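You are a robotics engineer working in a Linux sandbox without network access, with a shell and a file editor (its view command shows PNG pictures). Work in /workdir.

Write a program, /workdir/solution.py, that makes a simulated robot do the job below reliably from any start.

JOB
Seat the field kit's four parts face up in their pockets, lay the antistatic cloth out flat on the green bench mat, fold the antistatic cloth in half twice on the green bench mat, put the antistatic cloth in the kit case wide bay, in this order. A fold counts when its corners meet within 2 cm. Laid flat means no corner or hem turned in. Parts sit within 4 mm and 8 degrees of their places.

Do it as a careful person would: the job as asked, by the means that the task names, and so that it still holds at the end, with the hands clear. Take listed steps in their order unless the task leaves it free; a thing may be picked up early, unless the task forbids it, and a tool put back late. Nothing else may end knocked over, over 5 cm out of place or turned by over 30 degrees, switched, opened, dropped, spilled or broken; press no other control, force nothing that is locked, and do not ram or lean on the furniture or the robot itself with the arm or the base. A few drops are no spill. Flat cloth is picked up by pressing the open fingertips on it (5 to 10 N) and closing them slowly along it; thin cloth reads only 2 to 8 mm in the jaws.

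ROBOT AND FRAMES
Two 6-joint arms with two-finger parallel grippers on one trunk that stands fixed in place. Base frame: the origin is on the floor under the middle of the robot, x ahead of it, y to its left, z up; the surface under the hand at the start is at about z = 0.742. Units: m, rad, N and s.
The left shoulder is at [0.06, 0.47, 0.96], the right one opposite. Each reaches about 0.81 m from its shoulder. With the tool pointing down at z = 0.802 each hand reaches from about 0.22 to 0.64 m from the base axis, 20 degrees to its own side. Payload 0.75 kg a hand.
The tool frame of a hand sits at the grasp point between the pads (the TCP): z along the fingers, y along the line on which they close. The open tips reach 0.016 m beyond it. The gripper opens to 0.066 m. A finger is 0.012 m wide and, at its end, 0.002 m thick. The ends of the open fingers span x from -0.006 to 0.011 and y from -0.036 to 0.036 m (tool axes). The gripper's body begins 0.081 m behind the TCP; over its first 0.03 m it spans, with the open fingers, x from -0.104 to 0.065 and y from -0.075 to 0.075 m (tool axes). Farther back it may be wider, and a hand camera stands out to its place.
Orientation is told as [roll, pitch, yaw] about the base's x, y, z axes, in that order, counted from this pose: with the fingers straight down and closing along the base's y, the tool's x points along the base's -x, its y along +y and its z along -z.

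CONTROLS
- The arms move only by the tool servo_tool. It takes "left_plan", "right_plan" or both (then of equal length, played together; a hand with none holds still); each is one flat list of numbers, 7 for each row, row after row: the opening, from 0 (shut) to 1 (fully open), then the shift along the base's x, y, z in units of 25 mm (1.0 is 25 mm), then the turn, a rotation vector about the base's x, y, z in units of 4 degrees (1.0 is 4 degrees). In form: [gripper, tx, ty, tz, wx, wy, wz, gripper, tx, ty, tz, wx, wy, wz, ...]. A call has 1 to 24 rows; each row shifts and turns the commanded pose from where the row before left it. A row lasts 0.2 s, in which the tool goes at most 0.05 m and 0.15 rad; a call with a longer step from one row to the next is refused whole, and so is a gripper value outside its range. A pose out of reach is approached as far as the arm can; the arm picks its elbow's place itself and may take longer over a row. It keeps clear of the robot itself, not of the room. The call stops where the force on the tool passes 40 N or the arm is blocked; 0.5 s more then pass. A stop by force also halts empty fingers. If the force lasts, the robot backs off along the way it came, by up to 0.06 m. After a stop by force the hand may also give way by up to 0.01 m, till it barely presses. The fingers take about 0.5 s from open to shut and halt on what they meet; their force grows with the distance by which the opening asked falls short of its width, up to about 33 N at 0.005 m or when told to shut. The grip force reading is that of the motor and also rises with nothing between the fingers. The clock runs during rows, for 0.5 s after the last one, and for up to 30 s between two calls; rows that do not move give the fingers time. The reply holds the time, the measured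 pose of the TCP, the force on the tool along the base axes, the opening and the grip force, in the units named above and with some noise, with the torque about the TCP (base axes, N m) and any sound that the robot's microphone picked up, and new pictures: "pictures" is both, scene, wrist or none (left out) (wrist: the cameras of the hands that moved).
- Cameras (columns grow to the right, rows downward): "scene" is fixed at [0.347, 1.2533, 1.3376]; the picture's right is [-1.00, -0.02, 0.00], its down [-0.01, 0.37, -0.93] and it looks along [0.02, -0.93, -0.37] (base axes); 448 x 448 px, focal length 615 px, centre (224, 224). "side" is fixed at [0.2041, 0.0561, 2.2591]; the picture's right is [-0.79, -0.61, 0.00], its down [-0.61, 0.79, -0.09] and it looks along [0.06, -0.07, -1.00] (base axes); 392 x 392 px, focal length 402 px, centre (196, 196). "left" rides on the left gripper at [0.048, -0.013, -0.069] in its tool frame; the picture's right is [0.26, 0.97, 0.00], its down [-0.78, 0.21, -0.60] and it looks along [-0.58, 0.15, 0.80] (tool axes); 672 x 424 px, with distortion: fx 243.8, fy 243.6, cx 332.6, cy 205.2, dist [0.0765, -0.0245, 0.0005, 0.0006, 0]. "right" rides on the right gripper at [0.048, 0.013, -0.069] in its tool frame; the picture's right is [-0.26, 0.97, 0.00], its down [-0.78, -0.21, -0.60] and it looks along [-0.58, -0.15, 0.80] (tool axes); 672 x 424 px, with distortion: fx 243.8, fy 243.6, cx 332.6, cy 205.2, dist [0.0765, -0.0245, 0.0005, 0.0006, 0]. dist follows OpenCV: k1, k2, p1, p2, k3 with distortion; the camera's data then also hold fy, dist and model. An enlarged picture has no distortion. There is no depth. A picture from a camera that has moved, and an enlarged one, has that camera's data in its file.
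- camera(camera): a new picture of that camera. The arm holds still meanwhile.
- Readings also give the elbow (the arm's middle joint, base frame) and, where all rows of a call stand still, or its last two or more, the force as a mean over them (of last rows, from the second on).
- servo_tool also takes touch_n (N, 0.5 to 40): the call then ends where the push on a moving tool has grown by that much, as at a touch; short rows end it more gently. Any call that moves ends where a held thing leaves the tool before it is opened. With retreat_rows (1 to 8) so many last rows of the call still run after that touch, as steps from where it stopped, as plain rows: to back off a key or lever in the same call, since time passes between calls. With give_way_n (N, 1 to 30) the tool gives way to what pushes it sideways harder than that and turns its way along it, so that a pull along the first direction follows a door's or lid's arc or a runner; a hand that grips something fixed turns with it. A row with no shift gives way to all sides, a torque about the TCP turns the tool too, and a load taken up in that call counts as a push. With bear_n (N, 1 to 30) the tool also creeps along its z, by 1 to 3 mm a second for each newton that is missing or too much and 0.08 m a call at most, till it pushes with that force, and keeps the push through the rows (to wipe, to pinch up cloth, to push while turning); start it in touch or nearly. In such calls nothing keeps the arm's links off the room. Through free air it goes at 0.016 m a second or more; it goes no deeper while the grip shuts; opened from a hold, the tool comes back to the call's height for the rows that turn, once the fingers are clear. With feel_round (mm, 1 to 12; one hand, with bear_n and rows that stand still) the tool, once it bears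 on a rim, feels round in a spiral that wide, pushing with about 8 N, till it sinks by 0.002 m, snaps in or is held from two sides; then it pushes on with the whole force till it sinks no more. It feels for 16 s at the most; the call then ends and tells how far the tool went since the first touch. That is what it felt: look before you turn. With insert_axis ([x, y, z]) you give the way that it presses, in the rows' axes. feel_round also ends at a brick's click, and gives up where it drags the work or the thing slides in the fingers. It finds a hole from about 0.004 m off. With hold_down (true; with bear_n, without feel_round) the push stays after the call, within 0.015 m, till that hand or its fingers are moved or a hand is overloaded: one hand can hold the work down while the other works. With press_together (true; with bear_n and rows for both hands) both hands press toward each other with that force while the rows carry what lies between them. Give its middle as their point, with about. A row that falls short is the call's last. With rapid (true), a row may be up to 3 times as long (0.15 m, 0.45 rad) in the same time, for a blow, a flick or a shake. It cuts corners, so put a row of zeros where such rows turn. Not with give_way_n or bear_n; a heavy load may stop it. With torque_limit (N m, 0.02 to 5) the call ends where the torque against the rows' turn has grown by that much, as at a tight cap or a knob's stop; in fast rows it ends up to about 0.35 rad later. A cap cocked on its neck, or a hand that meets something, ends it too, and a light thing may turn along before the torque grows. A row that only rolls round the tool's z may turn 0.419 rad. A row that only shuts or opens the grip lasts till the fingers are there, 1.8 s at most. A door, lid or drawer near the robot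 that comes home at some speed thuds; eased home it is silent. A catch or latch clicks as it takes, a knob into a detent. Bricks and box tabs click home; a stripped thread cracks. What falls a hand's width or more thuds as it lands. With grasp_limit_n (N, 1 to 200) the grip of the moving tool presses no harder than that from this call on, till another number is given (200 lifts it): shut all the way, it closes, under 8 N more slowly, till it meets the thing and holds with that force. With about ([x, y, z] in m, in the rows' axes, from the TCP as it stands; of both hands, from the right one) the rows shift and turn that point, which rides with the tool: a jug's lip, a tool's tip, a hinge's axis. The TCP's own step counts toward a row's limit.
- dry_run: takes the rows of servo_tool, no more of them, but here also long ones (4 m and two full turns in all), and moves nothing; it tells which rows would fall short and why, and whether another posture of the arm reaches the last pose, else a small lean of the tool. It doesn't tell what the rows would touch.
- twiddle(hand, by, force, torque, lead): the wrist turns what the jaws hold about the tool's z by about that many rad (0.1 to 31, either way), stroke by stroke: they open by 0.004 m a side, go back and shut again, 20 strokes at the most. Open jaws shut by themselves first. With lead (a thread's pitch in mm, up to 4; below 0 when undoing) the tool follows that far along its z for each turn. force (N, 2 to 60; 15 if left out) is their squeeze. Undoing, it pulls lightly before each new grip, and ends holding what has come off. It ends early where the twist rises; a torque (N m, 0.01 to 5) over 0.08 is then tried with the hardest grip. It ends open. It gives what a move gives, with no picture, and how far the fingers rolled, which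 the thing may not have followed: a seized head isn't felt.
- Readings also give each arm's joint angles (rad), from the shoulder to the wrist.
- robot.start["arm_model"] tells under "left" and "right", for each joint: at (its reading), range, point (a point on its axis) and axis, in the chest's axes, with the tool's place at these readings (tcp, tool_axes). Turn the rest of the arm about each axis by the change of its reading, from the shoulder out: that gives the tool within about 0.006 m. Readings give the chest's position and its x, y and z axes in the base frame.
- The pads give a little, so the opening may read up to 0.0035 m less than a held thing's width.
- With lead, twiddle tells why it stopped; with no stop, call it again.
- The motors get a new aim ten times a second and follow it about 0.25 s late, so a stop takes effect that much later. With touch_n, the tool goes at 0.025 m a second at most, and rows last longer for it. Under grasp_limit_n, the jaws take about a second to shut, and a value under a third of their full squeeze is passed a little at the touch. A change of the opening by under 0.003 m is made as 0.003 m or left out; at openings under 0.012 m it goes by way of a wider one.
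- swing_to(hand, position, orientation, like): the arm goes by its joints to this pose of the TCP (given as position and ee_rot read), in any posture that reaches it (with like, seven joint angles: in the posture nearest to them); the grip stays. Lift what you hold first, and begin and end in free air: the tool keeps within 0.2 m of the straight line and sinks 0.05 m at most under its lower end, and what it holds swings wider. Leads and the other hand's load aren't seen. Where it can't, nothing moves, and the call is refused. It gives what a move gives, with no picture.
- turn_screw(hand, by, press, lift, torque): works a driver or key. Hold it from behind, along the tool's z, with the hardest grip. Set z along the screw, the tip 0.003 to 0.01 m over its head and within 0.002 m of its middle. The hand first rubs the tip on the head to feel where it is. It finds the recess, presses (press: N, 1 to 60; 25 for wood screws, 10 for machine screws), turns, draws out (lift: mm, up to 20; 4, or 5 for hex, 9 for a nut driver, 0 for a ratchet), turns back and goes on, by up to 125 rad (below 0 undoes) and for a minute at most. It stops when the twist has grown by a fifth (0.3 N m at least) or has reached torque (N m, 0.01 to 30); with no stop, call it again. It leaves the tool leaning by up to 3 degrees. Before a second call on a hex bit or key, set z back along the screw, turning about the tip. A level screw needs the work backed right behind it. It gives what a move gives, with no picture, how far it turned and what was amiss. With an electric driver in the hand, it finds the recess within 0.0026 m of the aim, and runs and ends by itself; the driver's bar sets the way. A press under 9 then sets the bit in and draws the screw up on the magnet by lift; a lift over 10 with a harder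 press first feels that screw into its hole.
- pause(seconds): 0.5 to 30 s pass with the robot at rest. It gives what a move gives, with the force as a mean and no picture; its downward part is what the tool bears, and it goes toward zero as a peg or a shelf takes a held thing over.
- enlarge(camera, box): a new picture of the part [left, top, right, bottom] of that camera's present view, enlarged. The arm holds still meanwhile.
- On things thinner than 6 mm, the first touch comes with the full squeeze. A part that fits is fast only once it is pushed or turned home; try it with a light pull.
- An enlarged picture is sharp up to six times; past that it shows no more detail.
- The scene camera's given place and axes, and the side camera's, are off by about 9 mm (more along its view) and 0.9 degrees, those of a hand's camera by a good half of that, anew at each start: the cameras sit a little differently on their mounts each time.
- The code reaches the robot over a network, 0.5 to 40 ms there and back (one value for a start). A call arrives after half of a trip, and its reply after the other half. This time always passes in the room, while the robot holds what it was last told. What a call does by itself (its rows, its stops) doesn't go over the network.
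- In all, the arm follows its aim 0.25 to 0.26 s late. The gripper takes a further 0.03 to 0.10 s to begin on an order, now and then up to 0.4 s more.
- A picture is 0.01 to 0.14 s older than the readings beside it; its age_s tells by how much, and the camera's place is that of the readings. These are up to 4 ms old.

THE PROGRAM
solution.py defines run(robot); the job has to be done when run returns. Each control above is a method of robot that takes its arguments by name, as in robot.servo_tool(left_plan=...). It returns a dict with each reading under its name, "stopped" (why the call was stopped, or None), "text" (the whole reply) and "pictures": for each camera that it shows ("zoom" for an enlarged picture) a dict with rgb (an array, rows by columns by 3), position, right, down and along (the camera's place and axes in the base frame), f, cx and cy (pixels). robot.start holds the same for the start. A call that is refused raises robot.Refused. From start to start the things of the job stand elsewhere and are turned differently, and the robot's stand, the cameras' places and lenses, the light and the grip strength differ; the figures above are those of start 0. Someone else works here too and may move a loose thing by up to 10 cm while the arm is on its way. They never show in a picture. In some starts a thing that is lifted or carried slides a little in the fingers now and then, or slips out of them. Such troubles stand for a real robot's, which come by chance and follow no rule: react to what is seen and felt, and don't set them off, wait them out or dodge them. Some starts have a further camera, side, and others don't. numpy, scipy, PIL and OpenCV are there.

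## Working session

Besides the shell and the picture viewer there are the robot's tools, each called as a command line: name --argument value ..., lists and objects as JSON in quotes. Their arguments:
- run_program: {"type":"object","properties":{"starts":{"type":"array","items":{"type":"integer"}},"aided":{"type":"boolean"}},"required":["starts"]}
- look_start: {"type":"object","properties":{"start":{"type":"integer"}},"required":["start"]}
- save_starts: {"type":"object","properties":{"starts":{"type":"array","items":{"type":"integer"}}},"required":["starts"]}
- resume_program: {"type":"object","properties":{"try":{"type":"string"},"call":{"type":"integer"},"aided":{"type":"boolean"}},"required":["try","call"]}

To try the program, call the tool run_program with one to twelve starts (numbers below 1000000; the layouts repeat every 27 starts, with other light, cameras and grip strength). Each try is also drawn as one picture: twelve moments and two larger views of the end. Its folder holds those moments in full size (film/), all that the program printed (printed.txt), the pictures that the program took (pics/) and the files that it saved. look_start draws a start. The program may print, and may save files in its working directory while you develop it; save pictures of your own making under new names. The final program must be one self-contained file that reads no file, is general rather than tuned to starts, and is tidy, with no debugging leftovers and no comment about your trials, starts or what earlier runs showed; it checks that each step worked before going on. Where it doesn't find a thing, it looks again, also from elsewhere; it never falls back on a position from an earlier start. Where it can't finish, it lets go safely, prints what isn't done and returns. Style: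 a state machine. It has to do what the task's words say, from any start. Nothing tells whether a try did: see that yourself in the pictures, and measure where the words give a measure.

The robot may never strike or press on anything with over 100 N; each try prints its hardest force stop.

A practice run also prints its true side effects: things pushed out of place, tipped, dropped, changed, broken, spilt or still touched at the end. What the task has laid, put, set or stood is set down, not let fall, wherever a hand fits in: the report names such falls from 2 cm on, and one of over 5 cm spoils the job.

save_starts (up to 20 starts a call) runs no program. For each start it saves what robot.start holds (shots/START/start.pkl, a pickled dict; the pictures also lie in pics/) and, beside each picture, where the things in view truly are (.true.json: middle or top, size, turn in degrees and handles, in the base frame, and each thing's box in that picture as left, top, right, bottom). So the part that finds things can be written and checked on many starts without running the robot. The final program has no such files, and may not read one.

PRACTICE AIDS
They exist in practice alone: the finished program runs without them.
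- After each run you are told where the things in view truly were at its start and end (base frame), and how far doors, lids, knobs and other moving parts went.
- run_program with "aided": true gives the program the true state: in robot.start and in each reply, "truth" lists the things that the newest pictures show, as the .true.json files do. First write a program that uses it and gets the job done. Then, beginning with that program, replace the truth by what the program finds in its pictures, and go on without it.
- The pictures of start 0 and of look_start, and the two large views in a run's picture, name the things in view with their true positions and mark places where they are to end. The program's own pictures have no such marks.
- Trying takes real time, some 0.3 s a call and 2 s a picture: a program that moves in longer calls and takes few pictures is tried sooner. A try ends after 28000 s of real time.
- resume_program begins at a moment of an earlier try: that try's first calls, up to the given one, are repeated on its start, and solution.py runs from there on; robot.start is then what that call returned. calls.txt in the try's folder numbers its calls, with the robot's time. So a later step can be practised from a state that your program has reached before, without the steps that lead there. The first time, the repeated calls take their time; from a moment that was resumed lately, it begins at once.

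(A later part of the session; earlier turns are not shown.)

View /workdir/v/a.png

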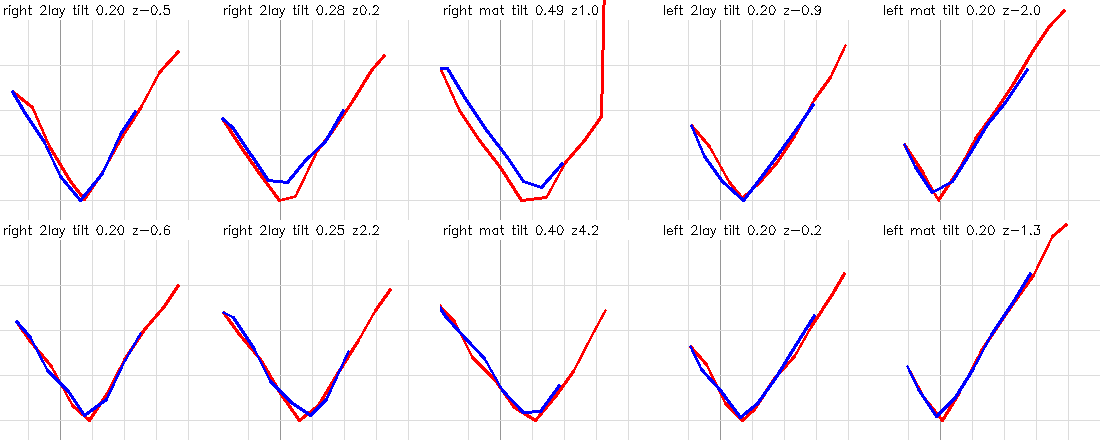

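```bash
cd /workdir && ls && wc -l src/*.py && cat src/10_geometry.py src/20_camera.py
```

```text
__pycache__
b.sh
cal.pkl
cal1.py
cal2.py
cat_im.py
col.py
dev.py
e1.py
e10m.py
e11m.py
e2.py
e3.py
e4.py
e4m.py
e5.py
e5m.py
e6.py
e6m.py
e7m.py
e8.py
e8m.py
e9.py
e9m.py
f0.py
f1m.py
f2.py
f2m.py
f3m.py
fing.py
g1m.py
g2m.py
g3m.py
g4m.py
g5m.py
geo.py
h1m.py
h2m.py
hys.py
lib0.py
mkres.py
mm.py
mont.py
pics
pm.py
res.py
runs
seq.py
shots
solution.py
src
start0
t.py
tab.py
tr.py
v
var.py
  124 src/10_geometry.py
  161 src/20_camera.py
  190 src/30_rig.py
  132 src/40_survey.py
  128 src/45_cloth.py
  227 src/50_pinch.py
  139 src/60_flatten.py
   99 src/70_fold.py
   43 src/dev_draw.py
   23 src/dev_log.py
 1266 total
import itertools
import re

import cv2
import numpy as np
from scipy.ndimage import gaussian_filter1d, map_coordinates
from scipy.optimize import least_squares
from scipy.spatial.transform import Rotation

UP = np.array([0.0, 0.0, 1.0])
TOOL_DOWN = np.diag([-1.0, 1.0, -1.0])
TIP_LENGTH = 0.016
FULL_OPENING = 0.066


class Trouble(Exception):
    """A step went wrong; the state machine decides how to go on."""


# ---------------------------------------------------------------- geometry

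def unit(v):
    return np.asarray(v, float) / (np.linalg.norm(v) + 1e-12)


def wrap(angle, period=2 * np.pi):
    return (angle + period / 2) % period - period / 2


def heading(v):
    return float(np.arctan2(v[1], v[0]))


def cross(a, b):
    return a[..., 0] * b[..., 1] - a[..., 1] * b[..., 0]


def distance(a, b):
    return float(np.linalg.norm(np.asarray(a)[:2] - np.asarray(b)[:2]))


def left_of(v):
    return np.array([-v[1], v[0]])


def direction(angle):
    return np.array([np.cos(angle), np.sin(angle)])


def at(xy, z):
    return np.array([xy[0], xy[1], z], float)


def turn(vector):
    return cv2.Rodrigues(np.asarray(vector, float).reshape(3, 1))[0]


def turn_vector(matrix):
    return Rotation.from_matrix(matrix).as_rotvec()


def about(axis, angle):
    return turn(np.eye(3)[axis] * angle)


def tool_axes(yaw, tilt=0.0):
    """Fingers down, facing along yaw, leaning forward by tilt."""
    return about(2, yaw) @ about(1, -tilt) @ TOOL_DOWN


class Frame:
    """Place and turn of a thing that lies on the bench."""

    def __init__(self, x, y, yaw):
        self.centre, self.yaw = np.array([x, y], float), float(yaw)
        self.axes = about(2, self.yaw)[:2, :2]

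    def to_base(self, points):
        points = np.array(points, float)
        points[..., :2] = points[..., :2] @ self.axes.T + self.centre
        return points

    def to_local(self, points):
        points = np.array(points, float)
        points[..., :2] = (points[..., :2] - self.centre) @ self.axes
        return points

    def numbers(self):
        return np.r_[self.centre, self.yaw]


class Kinematics:
    """One arm, elbow up. Joints: azimuth, elevation, elbow bend, forearm roll, wrist bend, tool roll."""

    FLANGE = np.array([[0.0, 0.0, 1.0], [0.0, 1.0, 0.0], [-1.0, 0.0, 0.0]])
    LOWEST = np.array([-2.9, 0.18, 0.5, -1.9, 0.2, -2.97])
    HIGHEST = np.array([2.9, 2.6, 2.75, 1.9, 2.1, 2.97])

    def __init__(self, model, chest):
        shoulder, elbow, wrist = np.array(model["point"])[[1, 3, 5]]
        self.shoulder = shoulder + chest
        self.upper = np.linalg.norm(elbow - shoulder)
        self.fore = np.linalg.norm(wrist - elbow)
        self.hand = np.linalg.norm(model["tcp"] - wrist)

    def forward(self, q):
        upper = about(2, q[0]) @ about(1, -q[1])
        fore = upper @ about(1, q[2])
        axes = fore @ about(0, q[3]) @ about(1, q[4]) @ about(0, q[5]) @ self.FLANGE
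        return self.shoulder + self.upper * upper[:, 0] + self.fore * fore[:, 0] + self.hand * axes[:, 2], axes

    def inverse(self, position, axes):
        reach = position - self.hand * axes[:, 2] - self.shoulder
        cosine = (reach @ reach - self.upper ** 2 - self.fore ** 2) / (2 * self.upper * self.fore)
        bend = np.arccos(np.clip(cosine, -1, 1))
        elevation = (np.arctan2(reach[2], np.hypot(*reach[:2]))
                     + np.arctan2(self.fore * np.sin(bend), self.upper + self.fore * np.cos(bend)))
        azimuth = heading(reach)
        m = (about(2, azimuth) @ about(1, bend - elevation)).T @ axes @ self.FLANGE.T
        return np.array([azimuth, elevation, bend, np.arctan2(m[1, 0], -m[2, 0]),
                         np.arccos(np.clip(m[0, 0], -1, 1)), np.arctan2(m[0, 1], m[0, 2])])

    def allows(self, q):
        return bool(np.all(q > self.LOWEST) and np.all(q < self.HIGHEST))


# ---------------------------------------------------------------- pictures

MAT_TINT = np.array([-0.38, -0.14])


class View:
    """A picture with its lens and the place it was taken from."""

    def __init__(self, picture, position, axes):
        self.rgb = np.asarray(picture["rgb"], np.float32)
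        self.position, self.axes = position, axes
        self.focal = np.array([picture["f"], picture.get("fy", picture["f"])])
        self.centre = np.array([picture["cx"], picture["cy"]]) - 0.5
        self.hidden = None
        self.lens = np.array(picture.get("dist", np.zeros(5)), float)

    def _distortion(self, x, y):
        k1, k2, p1, p2, k3 = self.lens
        r2 = np.minimum(x * x + y * y, 3.0)
        return (1 + r2 * (k1 + r2 * (k2 + r2 * k3)),
                2 * p1 * x * y + p2 * (r2 + 2 * x * x), 2 * p2 * x * y + p1 * (r2 + 2 * y * y))

    def pixels(self, points):
        local = (np.asarray(points, float) - self.position) @ self.axes
        depth = np.maximum(local[..., 2], 1e-3)
        x, y = local[..., 0] / depth, local[..., 1] / depth
        scale, dx, dy = self._distortion(x, y)
        return np.stack([x * scale + dx, y * scale + dy], -1) * self.focal + self.centre

    def rays(self, pixels):
        """Lines of sight in the camera's own axes."""
        seen = (np.asarray(pixels, float) - self.centre) / self.focal
        x, y = seen[..., 0], seen[..., 1]
        for _ in range(10):
            scale, dx, dy = self._distortion(x, y)
            x, y = (seen[..., 0] - dx) / scale, (seen[..., 1] - dy) / scale
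        return np.stack([x, y, np.ones_like(x)], -1)

    def on_level(self, pixels, z):
        return meet_level(self.position, self.rays(pixels) @ self.axes.T, z)

    def inside(self, pixels, margin=0):
        rows, columns = self.rgb.shape[:2]
        return np.all((pixels >= margin) & (pixels <= np.array([columns, rows]) - 1 - margin), -1)


def meet_level(origin, rays, z):
    return origin + rays * ((z - origin[2]) / np.minimum(rays[..., 2], -0.05))[..., None]


def sample(image, pixels):
    return map_coordinates(image, [pixels[..., 1], pixels[..., 0]], order=1, mode="nearest")


def smooth(image, sigma):
    return cv2.GaussianBlur(np.asarray(image, np.float32), (0, 0), sigma)


def disc(radius):
    return cv2.getStructuringElement(cv2.MORPH_ELLIPSE, (2 * radius + 1, 2 * radius + 1))


def grow(mask, radius):
    return cv2.dilate(mask.astype(np.uint8), disc(radius)) > 0


def shrink(mask, radius):
    return cv2.erode(mask.astype(np.uint8), disc(radius)) > 0


def blobs(mask, least_area):
    """The connected patches of a mask, largest first."""
    _, labels, stats, _ = cv2.connectedComponentsWithStats(mask.astype(np.uint8))
    order = 1 + np.argsort(-stats[1:, cv2.CC_STAT_AREA])
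    return [labels == i for i in order if stats[i, cv2.CC_STAT_AREA] >= least_area]


def outline(mask):
    contours, _ = cv2.findContours(mask.astype(np.uint8), cv2.RETR_EXTERNAL, cv2.CHAIN_APPROX_NONE)
    return max(contours, key=len)[:, 0].astype(float)


def outward(mask, points):
    down, right = np.gradient(smooth(mask, 2.0))
    normals = -np.stack([sample(right, points), sample(down, points)], -1)
    return normals / (np.linalg.norm(normals, axis=-1, keepdims=True) + 1e-9)


def sharpen(signal, points, normals, span=4.0):
    """Moves edge points along their normals to where the signal is half way through its step."""
    steps = np.arange(-span, span + 0.1, 0.5)
    values = sample(signal, points[:, None] + normals[:, None] * steps[:, None])
    share = np.clip((values - values[:, -1:]) / (values[:, :1] - values[:, -1:] + 1e-6), 0, 1)
    return points + normals * (steps[0] + (share.sum(1) - 0.5) * 0.5)[:, None]


def tints(rgb):
    """Log red and blue over green, and brightness."""
    rgb = smooth(rgb, 0.7) + 3
    return np.log(rgb[..., 0] / rgb[..., 1]), np.log(rgb[..., 2] / rgb[..., 1]), rgb.max(-1)


def mat_mask(rgb):
    red, blue, bright = tints(rgb)
    return (red < -0.17) & (red > -0.75) & (blue > red + 0.03) & (blue < 0.12) & (bright > 55)


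def white_balance(pictures):
    """Channel gains that give the mat its usual tint."""
    colours = np.vstack([rgb[shrink(mat_mask(rgb), 4)] for rgb in pictures]) + 3
    if len(colours) < 2000:
        return np.ones(3, np.float32)
    red, blue = np.exp(MAT_TINT - np.median(np.log(colours[:, [0, 2]] / colours[:, [1]]), 0))
    return np.array([red, 1, blue], np.float32)


def mat_border(view):
    """Pixels where the mat meets the wood, and a second pixel a little outside each."""
    patches = blobs(grow(shrink(mat_mask(view.rgb), 1), 1), 1500)
    if not patches:
        return np.zeros((0, 2)), np.zeros((0, 2))
    points = np.vstack([outline(patch)[::5] for patch in patches])
    normals = outward(np.any(patches, 0), points)
    red, blue, bright = tints(view.rgb)
    beyond = points + 6 * normals
    wood = ((abs(sample(red, beyond) - 0.13) < 0.13) & (abs(sample(blue, beyond) + 0.28) < 0.2)
            & (sample(bright, beyond) > 75) & view.inside(points, 8))
    points, normals = points[wood], normals[wood]
    points = sharpen(smooth(view.rgb[..., 1] - view.rgb[..., 0], 0.7), points + normals, normals, 5.0)
    return points, np.stack([-normals[:, 1], normals[:, 0]], -1)


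def distance_to_path(points, path):
    start, step = path[:-1], np.diff(path, axis=0)
    share = np.clip(((points[:, None] - start) * step).sum(-1) / ((step * step).sum(-1) + 1e-12), 0, 1)
    return np.linalg.norm(points[:, None] - start - share[..., None] * step, axis=-1).min(1)


class Chart:
    """A grid on a level plane: rows run along the base's x, columns along its y."""

    def __init__(self, low, high, z, step):
        self.low, self.z, self.step = np.array(low, float), z, step
        x, y = np.meshgrid(np.arange(low[0], high[0], step), np.arange(low[1], high[1], step), indexing="ij")
        self.points = np.stack([x, y, np.full_like(x, z)], -1)

    def draw(self, view):
        """The view as seen from straight above, and where it shows the plane at all."""
        pixels = view.pixels(self.points).astype(np.float32)
        shown = view.inside(pixels, 1) & ((self.points - view.position) @ view.axes[:, 2] > 0.02)
        if view.hidden is not None:
            shown &= cv2.remap(view.hidden.astype(np.uint8), pixels, None, cv2.INTER_NEAREST) == 0
        return cv2.remap(view.rgb, pixels, None, cv2.INTER_LINEAR), shown

    def places(self, cells):
        return self.low + np.asarray(cells, float)[..., ::-1] * self.step

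    def cells(self, places):
        return ((np.asarray(places, float)[..., :2] - self.low) / self.step)[..., ::-1]
```

```bash
cd /workdir && cat src/30_rig.py src/40_survey.py
```

```text
# ---------------------------------------------------------------- arms

HAND_BALLS = np.array([[0, 0, -0.02, 0.015], [0, 0, -0.06, 0.035], [0, 0, -0.11, 0.045], [0, 0.05, -0.11, 0.032],
                       [0, -0.05, -0.11, 0.032], [-0.075, 0, -0.12, 0.038], [0.046, 0, -0.095, 0.025],
                       [0, 0, -0.165, 0.045], [0, 0, -0.215, 0.045]])


class Arm:
    """One arm. Poses are those of the point between the fingertips, corrected by the calibration."""

    TIP = np.array([0.0025, 0.0, TIP_LENGTH])
    SLACK = np.array([0.002, 0.008, 0.005, 0.003, 0.004, 0.002])

    def __init__(self, name, start):
        self.name = name
        self.side = 1 if name == "left" else -1
        self.kin = Kinematics(start["arm_model"][name], np.array(start["chest position"]))
        self.offsets = np.zeros(6)
        self.trail = np.zeros(6)
        self.opening = FULL_OPENING
        self.yaw = 0.0
        self.gains = np.ones(3, np.float32)
        self.fingers = None
        self.read(start)
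        position, axes = self.kin.forward(self.joints)
        eye, eye_axes = self.told_eye(start["pictures"][name])
        self.told_mount = (eye - position) @ axes, axes.T @ eye_axes
        self.mount = self.told_mount

    @staticmethod
    def told_eye(picture):
        axes = np.array([picture["right"], picture["down"], picture["along"]]).T
        return np.array(picture["position"]), Rotation.from_matrix(axes).as_matrix()

    def read(self, reply):
        axes = Rotation.from_euler("xyz", reply[self.name + "_ee_rot"]).as_matrix() @ TOOL_DOWN
        self.joints = self.kin.inverse(np.array(reply[self.name + "_position"]), axes)
        self.gap = reply[self.name + "_finger_gap"]

    def pose(self):
        position, axes = self.kin.forward(self.joints + self.offsets)
        return position + axes @ self.TIP, axes

    def joints_for(self, tip, axes):
        return self.kin.inverse(tip - axes @ self.TIP, axes) - self.offsets

    def reaches(self, tip, axes):
        return self.kin.allows(self.joints_for(tip, axes))

    def bearing(self, point):
        return heading(np.asarray(point)[:2] - self.kin.shoulder[:2])

    def leaning(self, tip, yaw, least=0.0, most=0.8):
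        """The most upright pose facing along yaw that reaches the point, or None."""
        for tilt in np.arange(least, most + 0.01, 0.05):
            if self.reaches(tip, tool_axes(yaw, tilt)):
                return tip, tool_axes(yaw, tilt)
        return None

    def joints_at(self, picture):
        eye, eye_axes = self.told_eye(picture)
        axes = eye_axes @ self.told_mount[1].T
        return self.kin.inverse(eye - axes @ self.told_mount[0], axes)

    def eye(self, joints):
        position, axes = self.kin.forward(joints + self.offsets)
        return position + axes @ self.mount[0], axes @ self.mount[1]

    def view(self, picture):
        view = View(picture, *self.eye(self.joints_at(picture)))
        view.rgb = view.rgb * self.gains
        if self.opening == FULL_OPENING:
            view.hidden = self.fingers
        return view

    def rows(self, poses, opening):
        """Servo rows through the poses; each joint is led by the slack that it trails with."""
        joints = self.joints
        position, axes = self.kin.forward(joints + self.SLACK * self.trail)
        rows = []
        for pose in poses:
            wanted = joints if pose is None else self.joints_for(*pose)
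            self.trail = np.clip(self.trail + (wanted - joints) / 0.003, -1, 1)
            joints = wanted
            next_position, next_axes = self.kin.forward(joints + self.SLACK * self.trail)
            shift, spin = next_position - position, turn_vector(next_axes @ axes.T)
            shift *= min(1, 0.049 / (np.linalg.norm(shift) + 1e-9))
            spin *= min(1, 0.148 / (np.linalg.norm(spin) + 1e-9))
            position, axes = position + shift, turn(spin) @ axes
            rows += [opening / FULL_OPENING, *(shift / 0.025), *(spin / np.radians(4))]
        return [float(value) for value in rows]


def hand_gap(one, other):
    """The room between two grippers in these poses."""
    first, second = (tip + HAND_BALLS[:, :3] @ axes.T for tip, axes in (one, other))
    return (np.linalg.norm(first[:, None] - second, axis=-1) - HAND_BALLS[:, 3] - HAND_BALLS[:, 3:]).min()


class Rig:
    """Both arms and the calls that move them."""

    ROW_TIME = 0.2
    MOST_ROWS = 24

    def __init__(self, robot):
        self.robot = robot
        self.left, self.right = Arm("left", robot.start), Arm("right", robot.start)
        self.arms = self.left, self.right

    def play(self, poses, **options):
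        """Plays equally long lists of poses (None: stand still). Returns why it stopped, or None."""
        done, setbacks = 0, 0
        while done < len(next(iter(poses.values()))):
            plans = {arm.name + "_plan": arm.rows(path[done:done + self.MOST_ROWS], arm.opening)
                     for arm, path in poses.items()}
            reply = self.robot.servo_tool(**plans, **options)
            for arm in self.arms:
                arm.read(reply)
            if not reply["stopped"]:
                done += self.MOST_ROWS
                continue
            row = re.search(r"in row (\d+)", reply["stopped"])
            setbacks += 1
            if not row or setbacks > 2 or "left the tool" not in reply["stopped"]:
                return reply["stopped"]
            done += int(row.group(1)) - 1
        return None

    def shift(self, steps, **options):
        """Plays plain rows, each an opening, a shift and perhaps a turn of the commanded pose."""
        def row(opening, shift, spin=np.zeros(3)):
            return [float(value) for value in (opening / FULL_OPENING, *(shift / 0.025), *(spin / np.radians(4)))]
        reply = self.robot.servo_tool(**options, **{arm.name + "_plan": sum((row(*step) for step in rows), [])
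                                                    for arm, rows in steps.items()})
        for arm in self.arms:
            arm.read(reply)
        for arm, rows in steps.items():
            arm.opening = rows[-1][0]
        return reply["stopped"]

    def move(self, paths, speed=0.18, **options):
        """Moves the given arms together through their waypoints, in straight lines."""
        poses = {arm: [] for arm in paths}
        last = {arm: arm.pose() for arm in paths}
        for goals in zip(*paths.values()):
            steps = {arm: (goal[0] - last[arm][0], turn_vector(goal[1] @ last[arm][1].T))
                     for arm, goal in zip(paths, goals)}
            count = max(int(np.ceil(max(np.linalg.norm(shift) / (speed * self.ROW_TIME), np.linalg.norm(spin) / 0.12, 1)))
                        for shift, spin in steps.values())
            for (arm, (shift, spin)), goal in zip(steps.items(), goals):
                tip, axes = last[arm]
                poses[arm] += [(tip + shift * s, turn(spin * s) @ axes) for s in np.arange(1, count + 1) / count]
                last[arm] = goal
        return self.play(poses, **options)

    def travel(self, goals, speed=0.22):
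        """A move through free air. After a stop the hands rise a little and try once more."""
        if self.move({arm: [goal] for arm, goal in goals.items()}, speed):
            steps = {arm: 0.03 * (UP - at(direction(arm.bearing(arm.pose()[0])), 0)) for arm in goals}
            self.move({arm: [(arm.pose()[0] + step, arm.pose()[1])] for arm, step in steps.items()})
            stop = self.move({arm: [goal] for arm, goal in goals.items()}, speed / 2)
            if stop:
                raise Trouble("on the way: " + stop)

    def settle(self, goals, within=0.0015, tries=5):
        """Corrects what friction leaves between the tools and their goals."""
        for _ in range(tries):
            astray = {arm: [goal] for arm, goal in goals.items() if self.miss(arm, goal) > within}
            if not astray or self.move(astray):
                break

    @staticmethod
    def miss(arm, goal):
        tip, axes = arm.pose()
        return max(np.linalg.norm(goal[0] - tip), 0.08 * np.linalg.norm(turn_vector(goal[1] @ axes.T)))

    def grip(self, openings, rows=1, **options):
        for arm, opening in openings.items():
            arm.opening = float(np.clip(opening, 0, FULL_OPENING))
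        return self.play({arm: [None] * rows for arm in openings}, **options)

    def picture(self, arm):
        self.grip({arm: arm.opening})
        return self.robot.camera(camera=arm.name)["pictures"][arm.name]

    def look(self, arm):
        return arm.view(self.picture(arm))


# ---------------------------------------------------------------- calibration

BENCH_HEIGHT = 0.742
MAT_HALF = np.array([0.228, 0.218])
MAT_THICKNESS = 0.002
FINGER_EDGE = np.array([[-0.0067, 0.0, -0.004], [-0.0025, 0.0, 0.016], [0.0074, 0.0, 0.016],
                        [0.0074, 0.0016, 0.016], [0.0109, 0.0125, -0.004]])
SIDES = np.array([[1.0, 0.0], [0.0, 1.0], [-1.0, 0.0], [0.0, -1.0]])
SURVEY_POSTURES = [(0.38, 0.1, 1.29, 0.0, -0.15), (0.50, 0.2, 1.21, -0.5, 0.0), (0.42, -0.25, 1.13, 0.5, 0.0),
                   (0.52, -0.3, 1.2, 0.2, -0.1), (0.55, -0.05, 1.12, -0.4, 0.4), (0.45, 0.15, 1.1, -0.9, 0.1)]


class Mat(Frame):
    """The bench mat: its place, the height of its top and its edges as seen from the robot."""

    def __init__(self, x, y, yaw, level):
        super().__init__(x, y, yaw)
        self.level = level
        (self.near, self.right), (self.far, self.left) = self.centre - MAT_HALF, self.centre + MAT_HALF


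def find_camera_mount(arm, pictures):
    """Where the hand's camera sits, from the open fingers, which stay dark in all its pictures."""
    bright = np.median([picture["rgb"].max(-1) for picture in pictures], 0).astype(np.float32)
    view = View(pictures[0], *arm.told_mount)
    fingers = blobs(bright < (np.percentile(bright, 10) + np.median(bright[:120])) / 2, 3000)[:2]
    if len(fingers) < 2:
        raise Trouble("the fingers don't show in the %s camera" % arm.name)
    arm.fingers = grow(fingers[0] | fingers[1], 4)
    fingers.sort(key=lambda mask: np.nonzero(mask)[1].mean())
    tips, edges, models = [], [], []
    for mask, side in zip(fingers, (-1, 1)):
        edge = outline(mask)
        tips.append(edge[np.argmax(edge @ (view.pixels([0, 0, 0.06]) - np.argwhere(mask).mean(0)[::-1]))])
        edge = edge[np.linalg.norm(edge - tips[-1], axis=1) < 50]
        edges.append(sharpen(bright, edge, outward(mask, edge), 3.0))
        models.append((FINGER_EDGE + [0, arm.gap / 2, 0]) * [1, side, 1])

    def tip_errors(shift):
        return (view.pixels(np.array([model[2] for model in models]) - shift) - tips).ravel()

    def edge_errors(shift):
        return np.concatenate([distance_to_path(edge, view.pixels(model - shift)) for edge, model in zip(edges, models)])

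    rough = least_squares(tip_errors, np.zeros(3), x_scale=0.001)
    fine = least_squares(edge_errors, rough.x, x_scale=0.001, loss="soft_l1")
    if np.median(fine.fun) > 1.5:
        raise Trouble("the fingers' outline in the %s camera isn't clear" % arm.name)
    return arm.told_mount[0] + fine.x


def calibrate(pictures, height):
    """Fits both arms' joint offsets and the mat's place to the mat's border in all pictures."""
    arms = list(pictures)
    seats, sightings = {}, []
    for arm in arms:
        arm.gains = white_balance([picture["rgb"].astype(np.float32) for picture in pictures[arm]])
        seats[arm] = find_camera_mount(arm, pictures[arm])
        for picture in pictures[arm]:
            view = arm.view(picture)
            points, along = mat_border(view)
            ground = view.on_level(points, height)
            tangent = (view.on_level(points + along, height) - ground)[:, :2]
            sightings.append((arm, arm.joints_at(picture), view.rays(points), ground[:, :2],
                              np.arctan2(tangent[:, 1], tangent[:, 0])))
    ground, angles = np.vstack([s[3] for s in sightings]), np.concatenate([s[4] for s in sightings])
    if len(ground) < 200:
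        raise Trouble("too little of the mat's border is seen")
    yaw = np.angle(np.exp(4j * angles).sum()) / 4
    centre = np.percentile(ground, [5, 95], axis=0).mean(0)
    sides = [np.round((s[4] - yaw) / (np.pi / 2) + 1).astype(int) % 4 for s in sightings]
    first = np.r_[centre, yaw, height, MAT_HALF, np.zeros(18)]
    spread = np.r_[1.0, 1.0, 1.0, 0.004, 0.001, 0.001, np.tile([0.02, 0.015, 0.02, 0.05, 0.04, 0.06] + [0.008] * 3, 2)]

    def apply(numbers):
        for arm, own in zip(arms, numbers[6:].reshape(2, 9)):
            arm.offsets, twist = own[:6].copy(), turn(own[6:])
            arm.mount = arm.TIP + twist @ (seats[arm] - arm.TIP), twist @ arm.told_mount[1]

    def errors(numbers):
        apply(numbers)
        mat, found = Frame(*numbers[:3]), []
        for (arm, joints, rays, _, _), side in zip(sightings, sides):
            eye, axes = arm.eye(joints)
            points = meet_level(eye, rays @ axes.T, numbers[3])
            beyond = (mat.to_local(points)[:, :2] * SIDES[side]).sum(1) - numbers[4:6][side % 2]
            found.append(beyond * 240 / np.linalg.norm(points - eye, axis=1))
        return np.concatenate(found)

    numbers = first
    for scale in (20.0, 4.0, 1.0):
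        def weighed(x):
            found = errors(x)
            return np.r_[np.sign(found) * scale * np.sqrt(np.log1p((found / scale) ** 2)), 3 * (x - first) / spread]
        numbers = least_squares(weighed, numbers, x_scale=np.minimum(spread, 0.02), max_nfev=15).x
    found = abs(errors(numbers))
    if np.mean(found < 2.0) < 0.7:
        raise Trouble("the pictures of the mat don't agree")
    return Mat(*numbers[:4])


def parked(arm):
    return np.array([0.27, 0.5 * arm.side, 1.05]), tool_axes(0.0)


def hanging_from(wrist, axes, arm):
    """The pose whose wrist is at the given point."""
    return wrist + axes[:, 2] * (arm.kin.hand + TIP_LENGTH), axes


def survey(rig, nudge=0.0):
    """Views the mat from several postures of each arm and calibrates on it."""
    border = []
    for arm in rig.arms:
        view = rig.look(arm)
        border.append(view.on_level(mat_border(view)[0], BENCH_HEIGHT)[:, :2])
    border = np.vstack(border)
    centre = np.percentile(border, [5, 95], axis=0).mean(0) if len(border) > 20 else np.array([0.5, 0.0])
    pictures = {}
    for arm, other in (rig.arms[::-1], rig.arms):
        pictures[arm], paths = [], {other: [parked(other)]}
        arm.opening = FULL_OPENING
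        for radius, swing, height, twist, tilt in SURVEY_POSTURES:
            bearing = arm.bearing(centre) - arm.side * (swing + nudge)
            wrist = at(arm.kin.shoulder[:2] + radius * direction(bearing), height)
            yaw = (heading(centre - wrist[:2]) + bearing) / 2 - arm.side * twist
            rig.move({**paths, arm: [hanging_from(wrist, tool_axes(yaw, tilt), arm)]})
            pictures[arm].append(rig.picture(arm))
            paths = {}
    return calibrate(pictures, BENCH_HEIGHT)
```

```bash
cd /workdir && cat src/45_cloth.py src/50_pinch.py
```

```text
# ---------------------------------------------------------------- seeing the cloth

CLOTH_SIDE = 0.345


def cloth_mask(rgb):
    red, blue, bright = tints(rgb)
    return (red > 0.2) & (blue > -0.07) & (blue > 0.3 * red - 0.25) & (bright > 35)


def bench_mask(rgb):
    red, blue, bright = tints(rgb)
    return mat_mask(rgb) | ((abs(red - 0.13) < 0.15) & (blue < -0.1) & (bright > 60))


def chart_cloth(views, mat):
    """Where the views show cloth and where bare bench; the steepest view of a place counts most."""
    chart = Chart((mat.near - 0.1, mat.right - 0.38), (mat.far + 0.08, mat.left + 0.3), mat.level + 0.002, 0.0015)
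    cloth = bench = total = 0
    shown_rgb = 0  # dev
    for view in views:
        rgb, shown = chart.draw(view)
        sight = chart.points - view.position
        weight = shrink(shown & (rgb.max(-1) > 38), 3) * (sight[..., 2] / np.linalg.norm(sight, axis=-1)) ** 12
        cloth, bench, total = cloth + weight * cloth_mask(rgb), bench + weight * bench_mask(rgb), total + weight
        shown_rgb = shown_rgb + weight[..., None] * rgb  # dev
    charted(chart, shown_rgb / (total[..., None] + 1e-20), mat)  # dev
    return chart, grow(shrink(grow(cloth > total / 2, 2), 3), 1), bench > total / 2


class Tip:
    """A corner of an outline."""

    def __init__(self, index, point, inward, angle):
        self.index, self.point, self.inward, self.angle = index, point, inward, angle
        self.square = 1.3 < angle < 1.92


class Outline:
    """The cloth's outline on the bench, anticlockwise in even steps."""

    STEP = 0.003

    def __init__(self, points):
        points = gaussian_filter1d(points, 1.2, axis=0, mode="wrap")
        self.area = cross(points, np.roll(points, -1, 0)).sum() / 2
        points, self.area = points[::int(np.sign(self.area))], abs(self.area)
        points = np.vstack([points, points[:1]])
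        way = np.r_[0, np.cumsum(np.linalg.norm(np.diff(points, axis=0), axis=1))]
        self.points = np.stack([np.interp(np.arange(0, way[-1], self.STEP), way, axis) for axis in points.T], 1)
        self.centre = self.points.mean(0)
        self.cover = self.area / CLOTH_SIDE ** 2
        self.length = np.linalg.norm(self.points[:, None] - self.points, axis=-1).max()
        back, ahead = (np.roll(self.points, shift, 0) - self.points for shift in (13, -13))
        angles = np.arctan2(cross(ahead, back), (back * ahead).sum(1)) % (2 * np.pi)
        self.tips = []
        for i in np.argsort(angles):
            if self.tips and angles[i] > 2.5:
                break
            if all(distance(self.points[i], tip.point) > 0.03 for tip in self.tips):
                self.tips.append(Tip(i, self.points[i], unit(unit(back[i]) + unit(ahead[i])), angles[i]))

    def point(self, index):
        return self.points[index % len(self.points)]

    def edge(self, index):
        """The outline's point at this index and the way into the cloth from there."""
        return self.point(index + np.arange(-1, 2)).mean(0), left_of(unit(self.point(index + 6) - self.point(index - 6)))

    def edge_near(self, point):
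        return self.edge(np.argmin(np.linalg.norm(self.points - point, axis=1)))

    def bow(self, first, last):
        piece = self.point(np.arange(min(first, last), max(first, last) + 1))
        return abs(cross(piece - piece[0], unit(piece[-1] - piece[0]))).max()

    def straight_from(self, tip, sense):
        """The index where the straight edge that leaves this corner ends, and the corner there, if any."""
        steps = 8
        while steps < 135 and self.bow(tip.index, tip.index + sense * steps) < 0.005 + 0.04 * steps * self.STEP:
            steps += 1
        ahead = {(sense * (other.index - tip.index)) % len(self.points): other for other in self.tips}
        ends = [count for count in ahead if max(steps - 14, 0) < count <= steps + 2]
        if ends:
            return tip.index + sense * max(ends), ahead[max(ends)]
        return tip.index + sense * max(steps - 8, 6), None

    def corners(self):
        """The corners of the four-sided figure that fits: near left, near right, far right, far left."""
        box = cv2.boxPoints(cv2.minAreaRect(self.points.astype(np.float32))).astype(float)
        box = box[np.argsort([heading(corner - box.mean(0)) for corner in box])]
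        lines = []
        for start, end in zip(box, np.roll(box, -1, 0)):
            along = (self.points - start) @ (end - start) / distance(start, end) ** 2
            side = self.points[(along > 0.1) & (along < 0.9) & (cross(unit(end - start), self.points - start) < 0.05)]
            side = side if len(side) > 5 else np.array([start, end])
            lines.append((side.mean(0), np.linalg.svd(side - side.mean(0))[2][0]))
        found = np.array([p + u * cross(q - p, v) / cross(u, v) for (p, u), (q, v) in zip(np.roll(lines, 1, 0), lines)])
        return np.roll(found, -np.argmax(found @ [-1, 1]), 0)


def overhead(arm, target, tilt, height=1.35):
    """A pose from which the hand's camera looks down on the target."""
    bearing = arm.bearing(target)
    radius = np.clip(distance(target, arm.kin.shoulder) - 0.10, 0.2, 0.405 if arm.side < 0 else 0.355)
    return hanging_from(at(arm.kin.shoulder[:2] + radius * direction(bearing), height), tool_axes(bearing, tilt), arm)


def see_cloth(rig, mat, guess):
    """The cloth's outline; looks again from elsewhere while it isn't seen whole from above."""
    left, right = rig.arms
    left.opening = right.opening = FULL_OPENING
    rig.travel({left: overhead(left, mat.centre + [-0.05, 0.05], 0.15), right: overhead(right, guess, -0.15)})
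    views = [rig.look(left)]
    for elsewhere in (mat.centre + [0, -0.35], mat.centre, mat.centre + [0.1, 0.15], None):
        for tilt in (-0.15, 0.25):
            rig.travel({right: overhead(right, guess, tilt)})
            views.append(rig.look(right))
        chart, cloth, _ = chart_cloth(views, mat)
        patches = blobs(cloth, 3000)
        shape = Outline(chart.places(outline(patches[0]))) if patches else None
        if shape and (elsewhere is None or distance(shape.centre, guess) < 0.15):
            seen(rig, shape)  # dev
            return shape
        guess = shape.centre if shape else elsewhere
    raise Trouble("the cloth isn't to be seen")


# ---------------------------------------------------------------- taking up cloth

GRIPPER_BODY = np.array([[x, y * side, -0.097] for x, y in ((-0.104, 0.04), (0.0, 0.075), (0.065, 0.05)) for side in (1, -1)])
LEAST_HAND_GAP = 0.012
EMPTY_JAWS = 0.0012
PRESS_ON_CLOTH = 5


def leaned(axes, towards, angle):
    """The tool with its body leaning towards a level direction."""
    return turn(np.cross(UP, at(unit(towards), 0)) * angle) @ axes


def body_height(tip, axes):
    return tip[2] + (GRIPPER_BODY @ axes.T)[:, 2].min()


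def within_reach(arm, tip, yaw, floor, leans=()):
    """The pose nearest to the wanted one that the arm reaches with the gripper's body above the floor."""
    bearing = arm.bearing(tip)
    outwards = direction(bearing)
    changes = sorted(itertools.product(np.arange(-0.6, 1.5, 0.05), (0, 0.3, 0.6, 1.0)), key=lambda c: abs(c[0]) + c[1])
    for shortfall in np.arange(0, 0.4, 0.01):
        for tilt, untwist in changes:
            axes = tool_axes(bearing + np.clip(yaw - bearing, untwist - 2.9, 2.9 - untwist))
            for towards, angle in (*leans, (-outwards, tilt)):
                axes = leaned(axes, towards, angle)
            point = tip - at(outwards, 0) * shortfall
            rise = max(0, floor + 0.008 - body_height(point, axes))
            if rise < 0.012 + shortfall and arm.reaches(point + rise * UP, axes):
                return point + rise * UP, axes
    raise Trouble("the %s hand can't get there" % arm.name)


def shifted(arm, shift):
    """The tool's pose moved by the shift, leaning back or falling short as its reach demands."""
    tip, axes = arm.pose()
    outwards = direction(arm.bearing(tip))
    for shortfall, tilt in itertools.product(np.arange(0, 0.1, 0.01), np.arange(0, 0.3, 0.05)):
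        pose = tip + shift - at(outwards, 0) * shortfall, leaned(axes, -outwards, tilt)
        if arm.reaches(*pose):
            return pose
    return tip + shift, axes


class Pinch:
    """Cloth is taken at an edge: the inner finger lands a bite inside it and the outer one a margin outside.

    With a margin the outer finger sweeps the edge up, with all its layers, while the inner one stays put.
    Without one both fingers stand on the cloth and gather its top layer.
    """

    def __init__(self, edge, inward, bite, margin=0.006):
        self.edge, self.inward, self.bite, self.margin = edge, unit(inward), bite, margin
        self.scoops = margin > 0
        self.opening = self.yaw = self.closing = self.pose = self.held = self.depth = None

    def plan(self, arm, level, lean=0.0):
        """Finds a pose with both fingertips on the level and room to press. Tells whether there is one."""
        bearing = arm.bearing(self.edge)
        off_line = wrap(bearing - heading(self.inward) - np.pi / 2, np.pi)
        choices = itertools.product(np.arange(0, min(0.7, abs(off_line)) + 0.01, 0.1),
                                    np.arange(lean, 0.76, 0.05))
        for twist, tilt in sorted(choices, key=lambda choice: 2 * choice[0] + choice[1]):
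            self.yaw = bearing - off_line + twist * np.sign(off_line)
            self.closing = direction(heading(self.inward) + twist * np.sign(off_line))
            margin = self.margin + 0.005 * np.tan(twist) * self.scoops
            self.opening = self.bite + margin
            tip, axes = at(self.edge + self.closing * (self.bite - margin) / 2, level), tool_axes(self.yaw, tilt)
            if (all(arm.reaches(tip + axes[:, 2] * depth, axes) for depth in (0.02, -0.05))
                    and arm.joints_for(tip, axes)[2] > 0.62 and body_height(tip, axes) > level + 0.006):
                self.pose = (tip + 0.006 * UP,
                             leaned(axes, -self.closing, self.roll(0)))
                return True
        return False

    def roll(self, share):
        """The lean that keeps the outer finger on the mat when this share of the opening is closed."""
        return self.scoops * min((X.thick - X.sink * share) / (self.opening * (1 - share) + 0.002), X.maxroll)

    def slide(self):
        return at(self.closing, 0) * self.opening / 2 * self.scoops


def plan_pinches(rig, pinches, level):
    """Plans the pinches so that the two grippers stay apart. Tells whether that works."""
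    for lean in np.arange(0, 0.72, 0.05):
        if not all(pinch.plan(arm, level, lean) for arm, pinch in pinches.items()):
            return False
        poses = [[(pinches[arm].pose[0] + shift, pinches[arm].pose[1]) for shift in (0.03 * UP, pinches[arm].slide())]
                 if arm in pinches else [arm.pose()] for arm in rig.arms]
        if min(hand_gap(*pair) for pair in itertools.product(*poses)) > LEAST_HAND_GAP:
            return True
    return False


def close_on_cloth(rig, pinches, force):
    """Presses the open fingers down, then in turns slides each tool as its pinch asks and shuts it a little."""
    rig.grip({arm: arm.opening for arm in pinches}, 7, bear_n=force)
    start = {arm: arm.pose()[0] for arm in pinches}
    led = {arm: np.zeros(3) for arm in pinches}
    count = int(np.ceil(max(pinch.opening for pinch in pinches.values()) / X.step))

    def slid(arm):
        return (arm.pose()[0] - start[arm]) * [1, 1, 0]
    for step in range(count - 1):
        for attempt in range(X.attempts):
            rows = {}
            for arm, pinch in pinches.items():
                way = at(pinch.closing, 0)
                behind = pinch.slide() * (step + 1) / (count - 0.5) - slid(arm)
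                lead = np.clip(behind @ way, 0, 0.006) * way + X.across * (behind - (behind @ way) * way)
                if attempt and np.linalg.norm(lead) < 0.002:
                    continue
                lead += way * X.lead * pinch.scoops * (step == 0) + 1e-4 * UP
                led[arm] += lead
                spin = np.cross(way, UP) * (pinch.roll((step + 0.5) / count) - pinch.roll(max(step - 0.5, 0) / count)) * (not attempt)
                rows[arm] = [(arm.opening, (lead - np.cross(spin, pinch.pose[1] @ arm.TIP)) / 2, spin / 2)] * 2
            if rows and rig.shift(rows, bear_n=force):
                led = {arm: slid(arm) for arm in pinches}
                rig.grip({arm: arm.opening for arm in pinches}, 4, bear_n=force)
        rig.shift({arm: [(pinch.opening * (1 - (step + 1) / count) * (step < count - 2), np.zeros(3))]
                   for arm, pinch in pinches.items()}, **X.pics)
    for arm, pinch in pinches.items():
        pinch.held = arm.pose()[0][:2]
        pinch.depth = pinch.bite + (start[arm] - pinch.pose[0])[:2] @ pinch.closing
        log('slid', arm.name, pinch.depth - pinch.bite, slid(arm)[:2] @ pinch.closing, pinch.opening / 2, 'across', cross(pinch.closing, slid(arm)), led[arm][:2])
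    rig.shift({arm: [(0, at(0.6 * (slid(arm) - led[arm]), 0.008))] + [(0, 3e-5 * UP)] * 2 for arm in pinches})


def take_up(rig, level, choices, lift=0.035):
    """Tries each arm's pinches in turn till all hold cloth. Returns the pinches that hold, or None."""
    waiting, held = {arm: list(pinches) for arm, pinches in choices.items()}, {}
    heights = 0.09, 0.025
    while waiting and all(waiting.values()):
        pinches = {arm: rest.pop(0) for arm, rest in waiting.items()}
        if not plan_pinches(rig, pinches, level):
            log('no pose')
            break

        def above(height):
            return {arm: (pinch.pose[0] + height * UP, pinch.pose[1]) for arm, pinch in pinches.items()}
        for arm, pinch in pinches.items():
            arm.opening, arm.yaw = pinch.opening, pinch.yaw
            draw([(pinch.pose[0][:2], arm.yaw, pinch.opening)])
        if rig.move({arm: [above(height)[arm] for height in heights] for arm in pinches}, 0.2):
            break
        heights = 0.025,
        rig.settle(above(0.018), 0.002, 2)
        rig.move({arm: [pose] for arm, pose in above(0).items()}, 0.06)
        rig.settle(above(0), 0.0015, 4)
        close_on_cloth(rig, pinches, X.force)
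        rig.move({arm: [(at(pinch.held, level + lift), pinch.pose[1])] for arm, pinch in pinches.items()}, 0.06)
        for arm, pinch in pinches.items():
            log('P', arm.name, 'scoop' if pinch.scoops else 'ridge', pinch.bite, 'tilt %.2f' % np.arccos(-pinch.pose[1][2, 2]), arm.gap, 'OK' if arm.gap > EMPTY_JAWS else 'fail')
            if arm.gap > EMPTY_JAWS:
                held[arm] = pinch
                del waiting[arm]
    if waiting:
        let_go(rig, list(choices))
        return None
    return held


def let_go(rig, arms, away=(0.0, 0.0), opening=0.028):
    """Opens the fingers while drawing the outer one away from the cloth's edge, and lifts the hands."""
    for arm in arms:
        arm.opening = opening
    rig.move({arm: [shifted(arm, at(away, 0) * 0.012)] for arm in arms}, 0.03)
    rig.grip({arm: opening for arm in arms})
    rig.move({arm: [shifted(arm, at(away, 0) * 0.012 + 0.02 * UP), shifted(arm, at(away, 0) * 0.012 + 0.07 * UP)]
              for arm in arms}, 0.12)


class Pair:
    """Both hands with cloth between them, moved as one. Its angle is that of the line from right to left."""

    def __init__(self, rig, level, held):
        self.rig, self.level = rig, level
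        left, right = (held[arm].held for arm in rig.arms)
        self.centre, self.span = (left + right) / 2, distance(left, right)
        self.angle = np.pi / 2 + wrap(heading(left - right) - np.pi / 2)
        self.twists = {arm: arm.yaw - self.angle for arm in rig.arms}

    def poses(self, centre, height, angle, pitch=(0.0, 0.0), splay=(0.0, 0.0)):
        """Pitch leans the tools' bodies to the left of the line; splay leans them apart, more so where needed."""
        along = direction(angle)
        for more in np.arange(0, 1.0, 0.1):
            poses = {arm: within_reach(arm, at(centre + along * arm.side * self.span / 2, self.level + height),
                                       angle + self.twists[arm], self.level,
                                       [(along * arm.side, own_splay + more), (left_of(along), own_pitch)])
                     for arm, own_pitch, own_splay in zip(self.rig.arms, pitch, splay)}
            if hand_gap(*poses.values()) > LEAST_HAND_GAP:
                return poses
        raise Trouble("the hands have no room side by side")

    def carry(self, stations, speed):
        poses = [self.poses(*station) for station in stations]
        stop = self.rig.move({arm: [pose[arm] for pose in poses] for arm in self.rig.arms}, speed)
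        if stop:
            raise Trouble("carrying the cloth: " + stop)
        if min(arm.gap for arm in self.rig.arms) < EMPTY_JAWS:
            raise Trouble("the cloth slipped out of a hand")

    def arrive(self, *station):
        poses = self.poses(*station)
        self.rig.move({arm: [pose] for arm, pose in poses.items()}, 0.05)
        self.rig.settle(poses, 0.0015, 4)


def put_cloth_down(rig, mat):
    """Whatever cloth the hands still hold is brought over the mat, lowered and let go."""
    holding = [arm for arm in rig.arms if arm.opening == 0 and arm.gap > EMPTY_JAWS]
    empty = [arm for arm in rig.arms if arm not in holding]
    for arm in empty:
        arm.opening = FULL_OPENING
        rig.move({arm: [shifted(arm, 0.06 * UP)]})
        rig.move({arm: [parked(arm)]})
    if holding:
        tips = np.array([arm.pose()[0] for arm in holding])
        middle = tips.mean(0)
        over = at(np.clip(middle[:2], mat.centre - [0.1, 0.1], mat.centre + [0.0, 0.05]), middle[2]) - middle
        for shift in (over, (mat.level + 0.025 - tips[:, 2].min()) * UP):
            rig.move({arm: [shifted(arm, shift)] for arm in holding}, 0.1)
        let_go(rig, holding)
```

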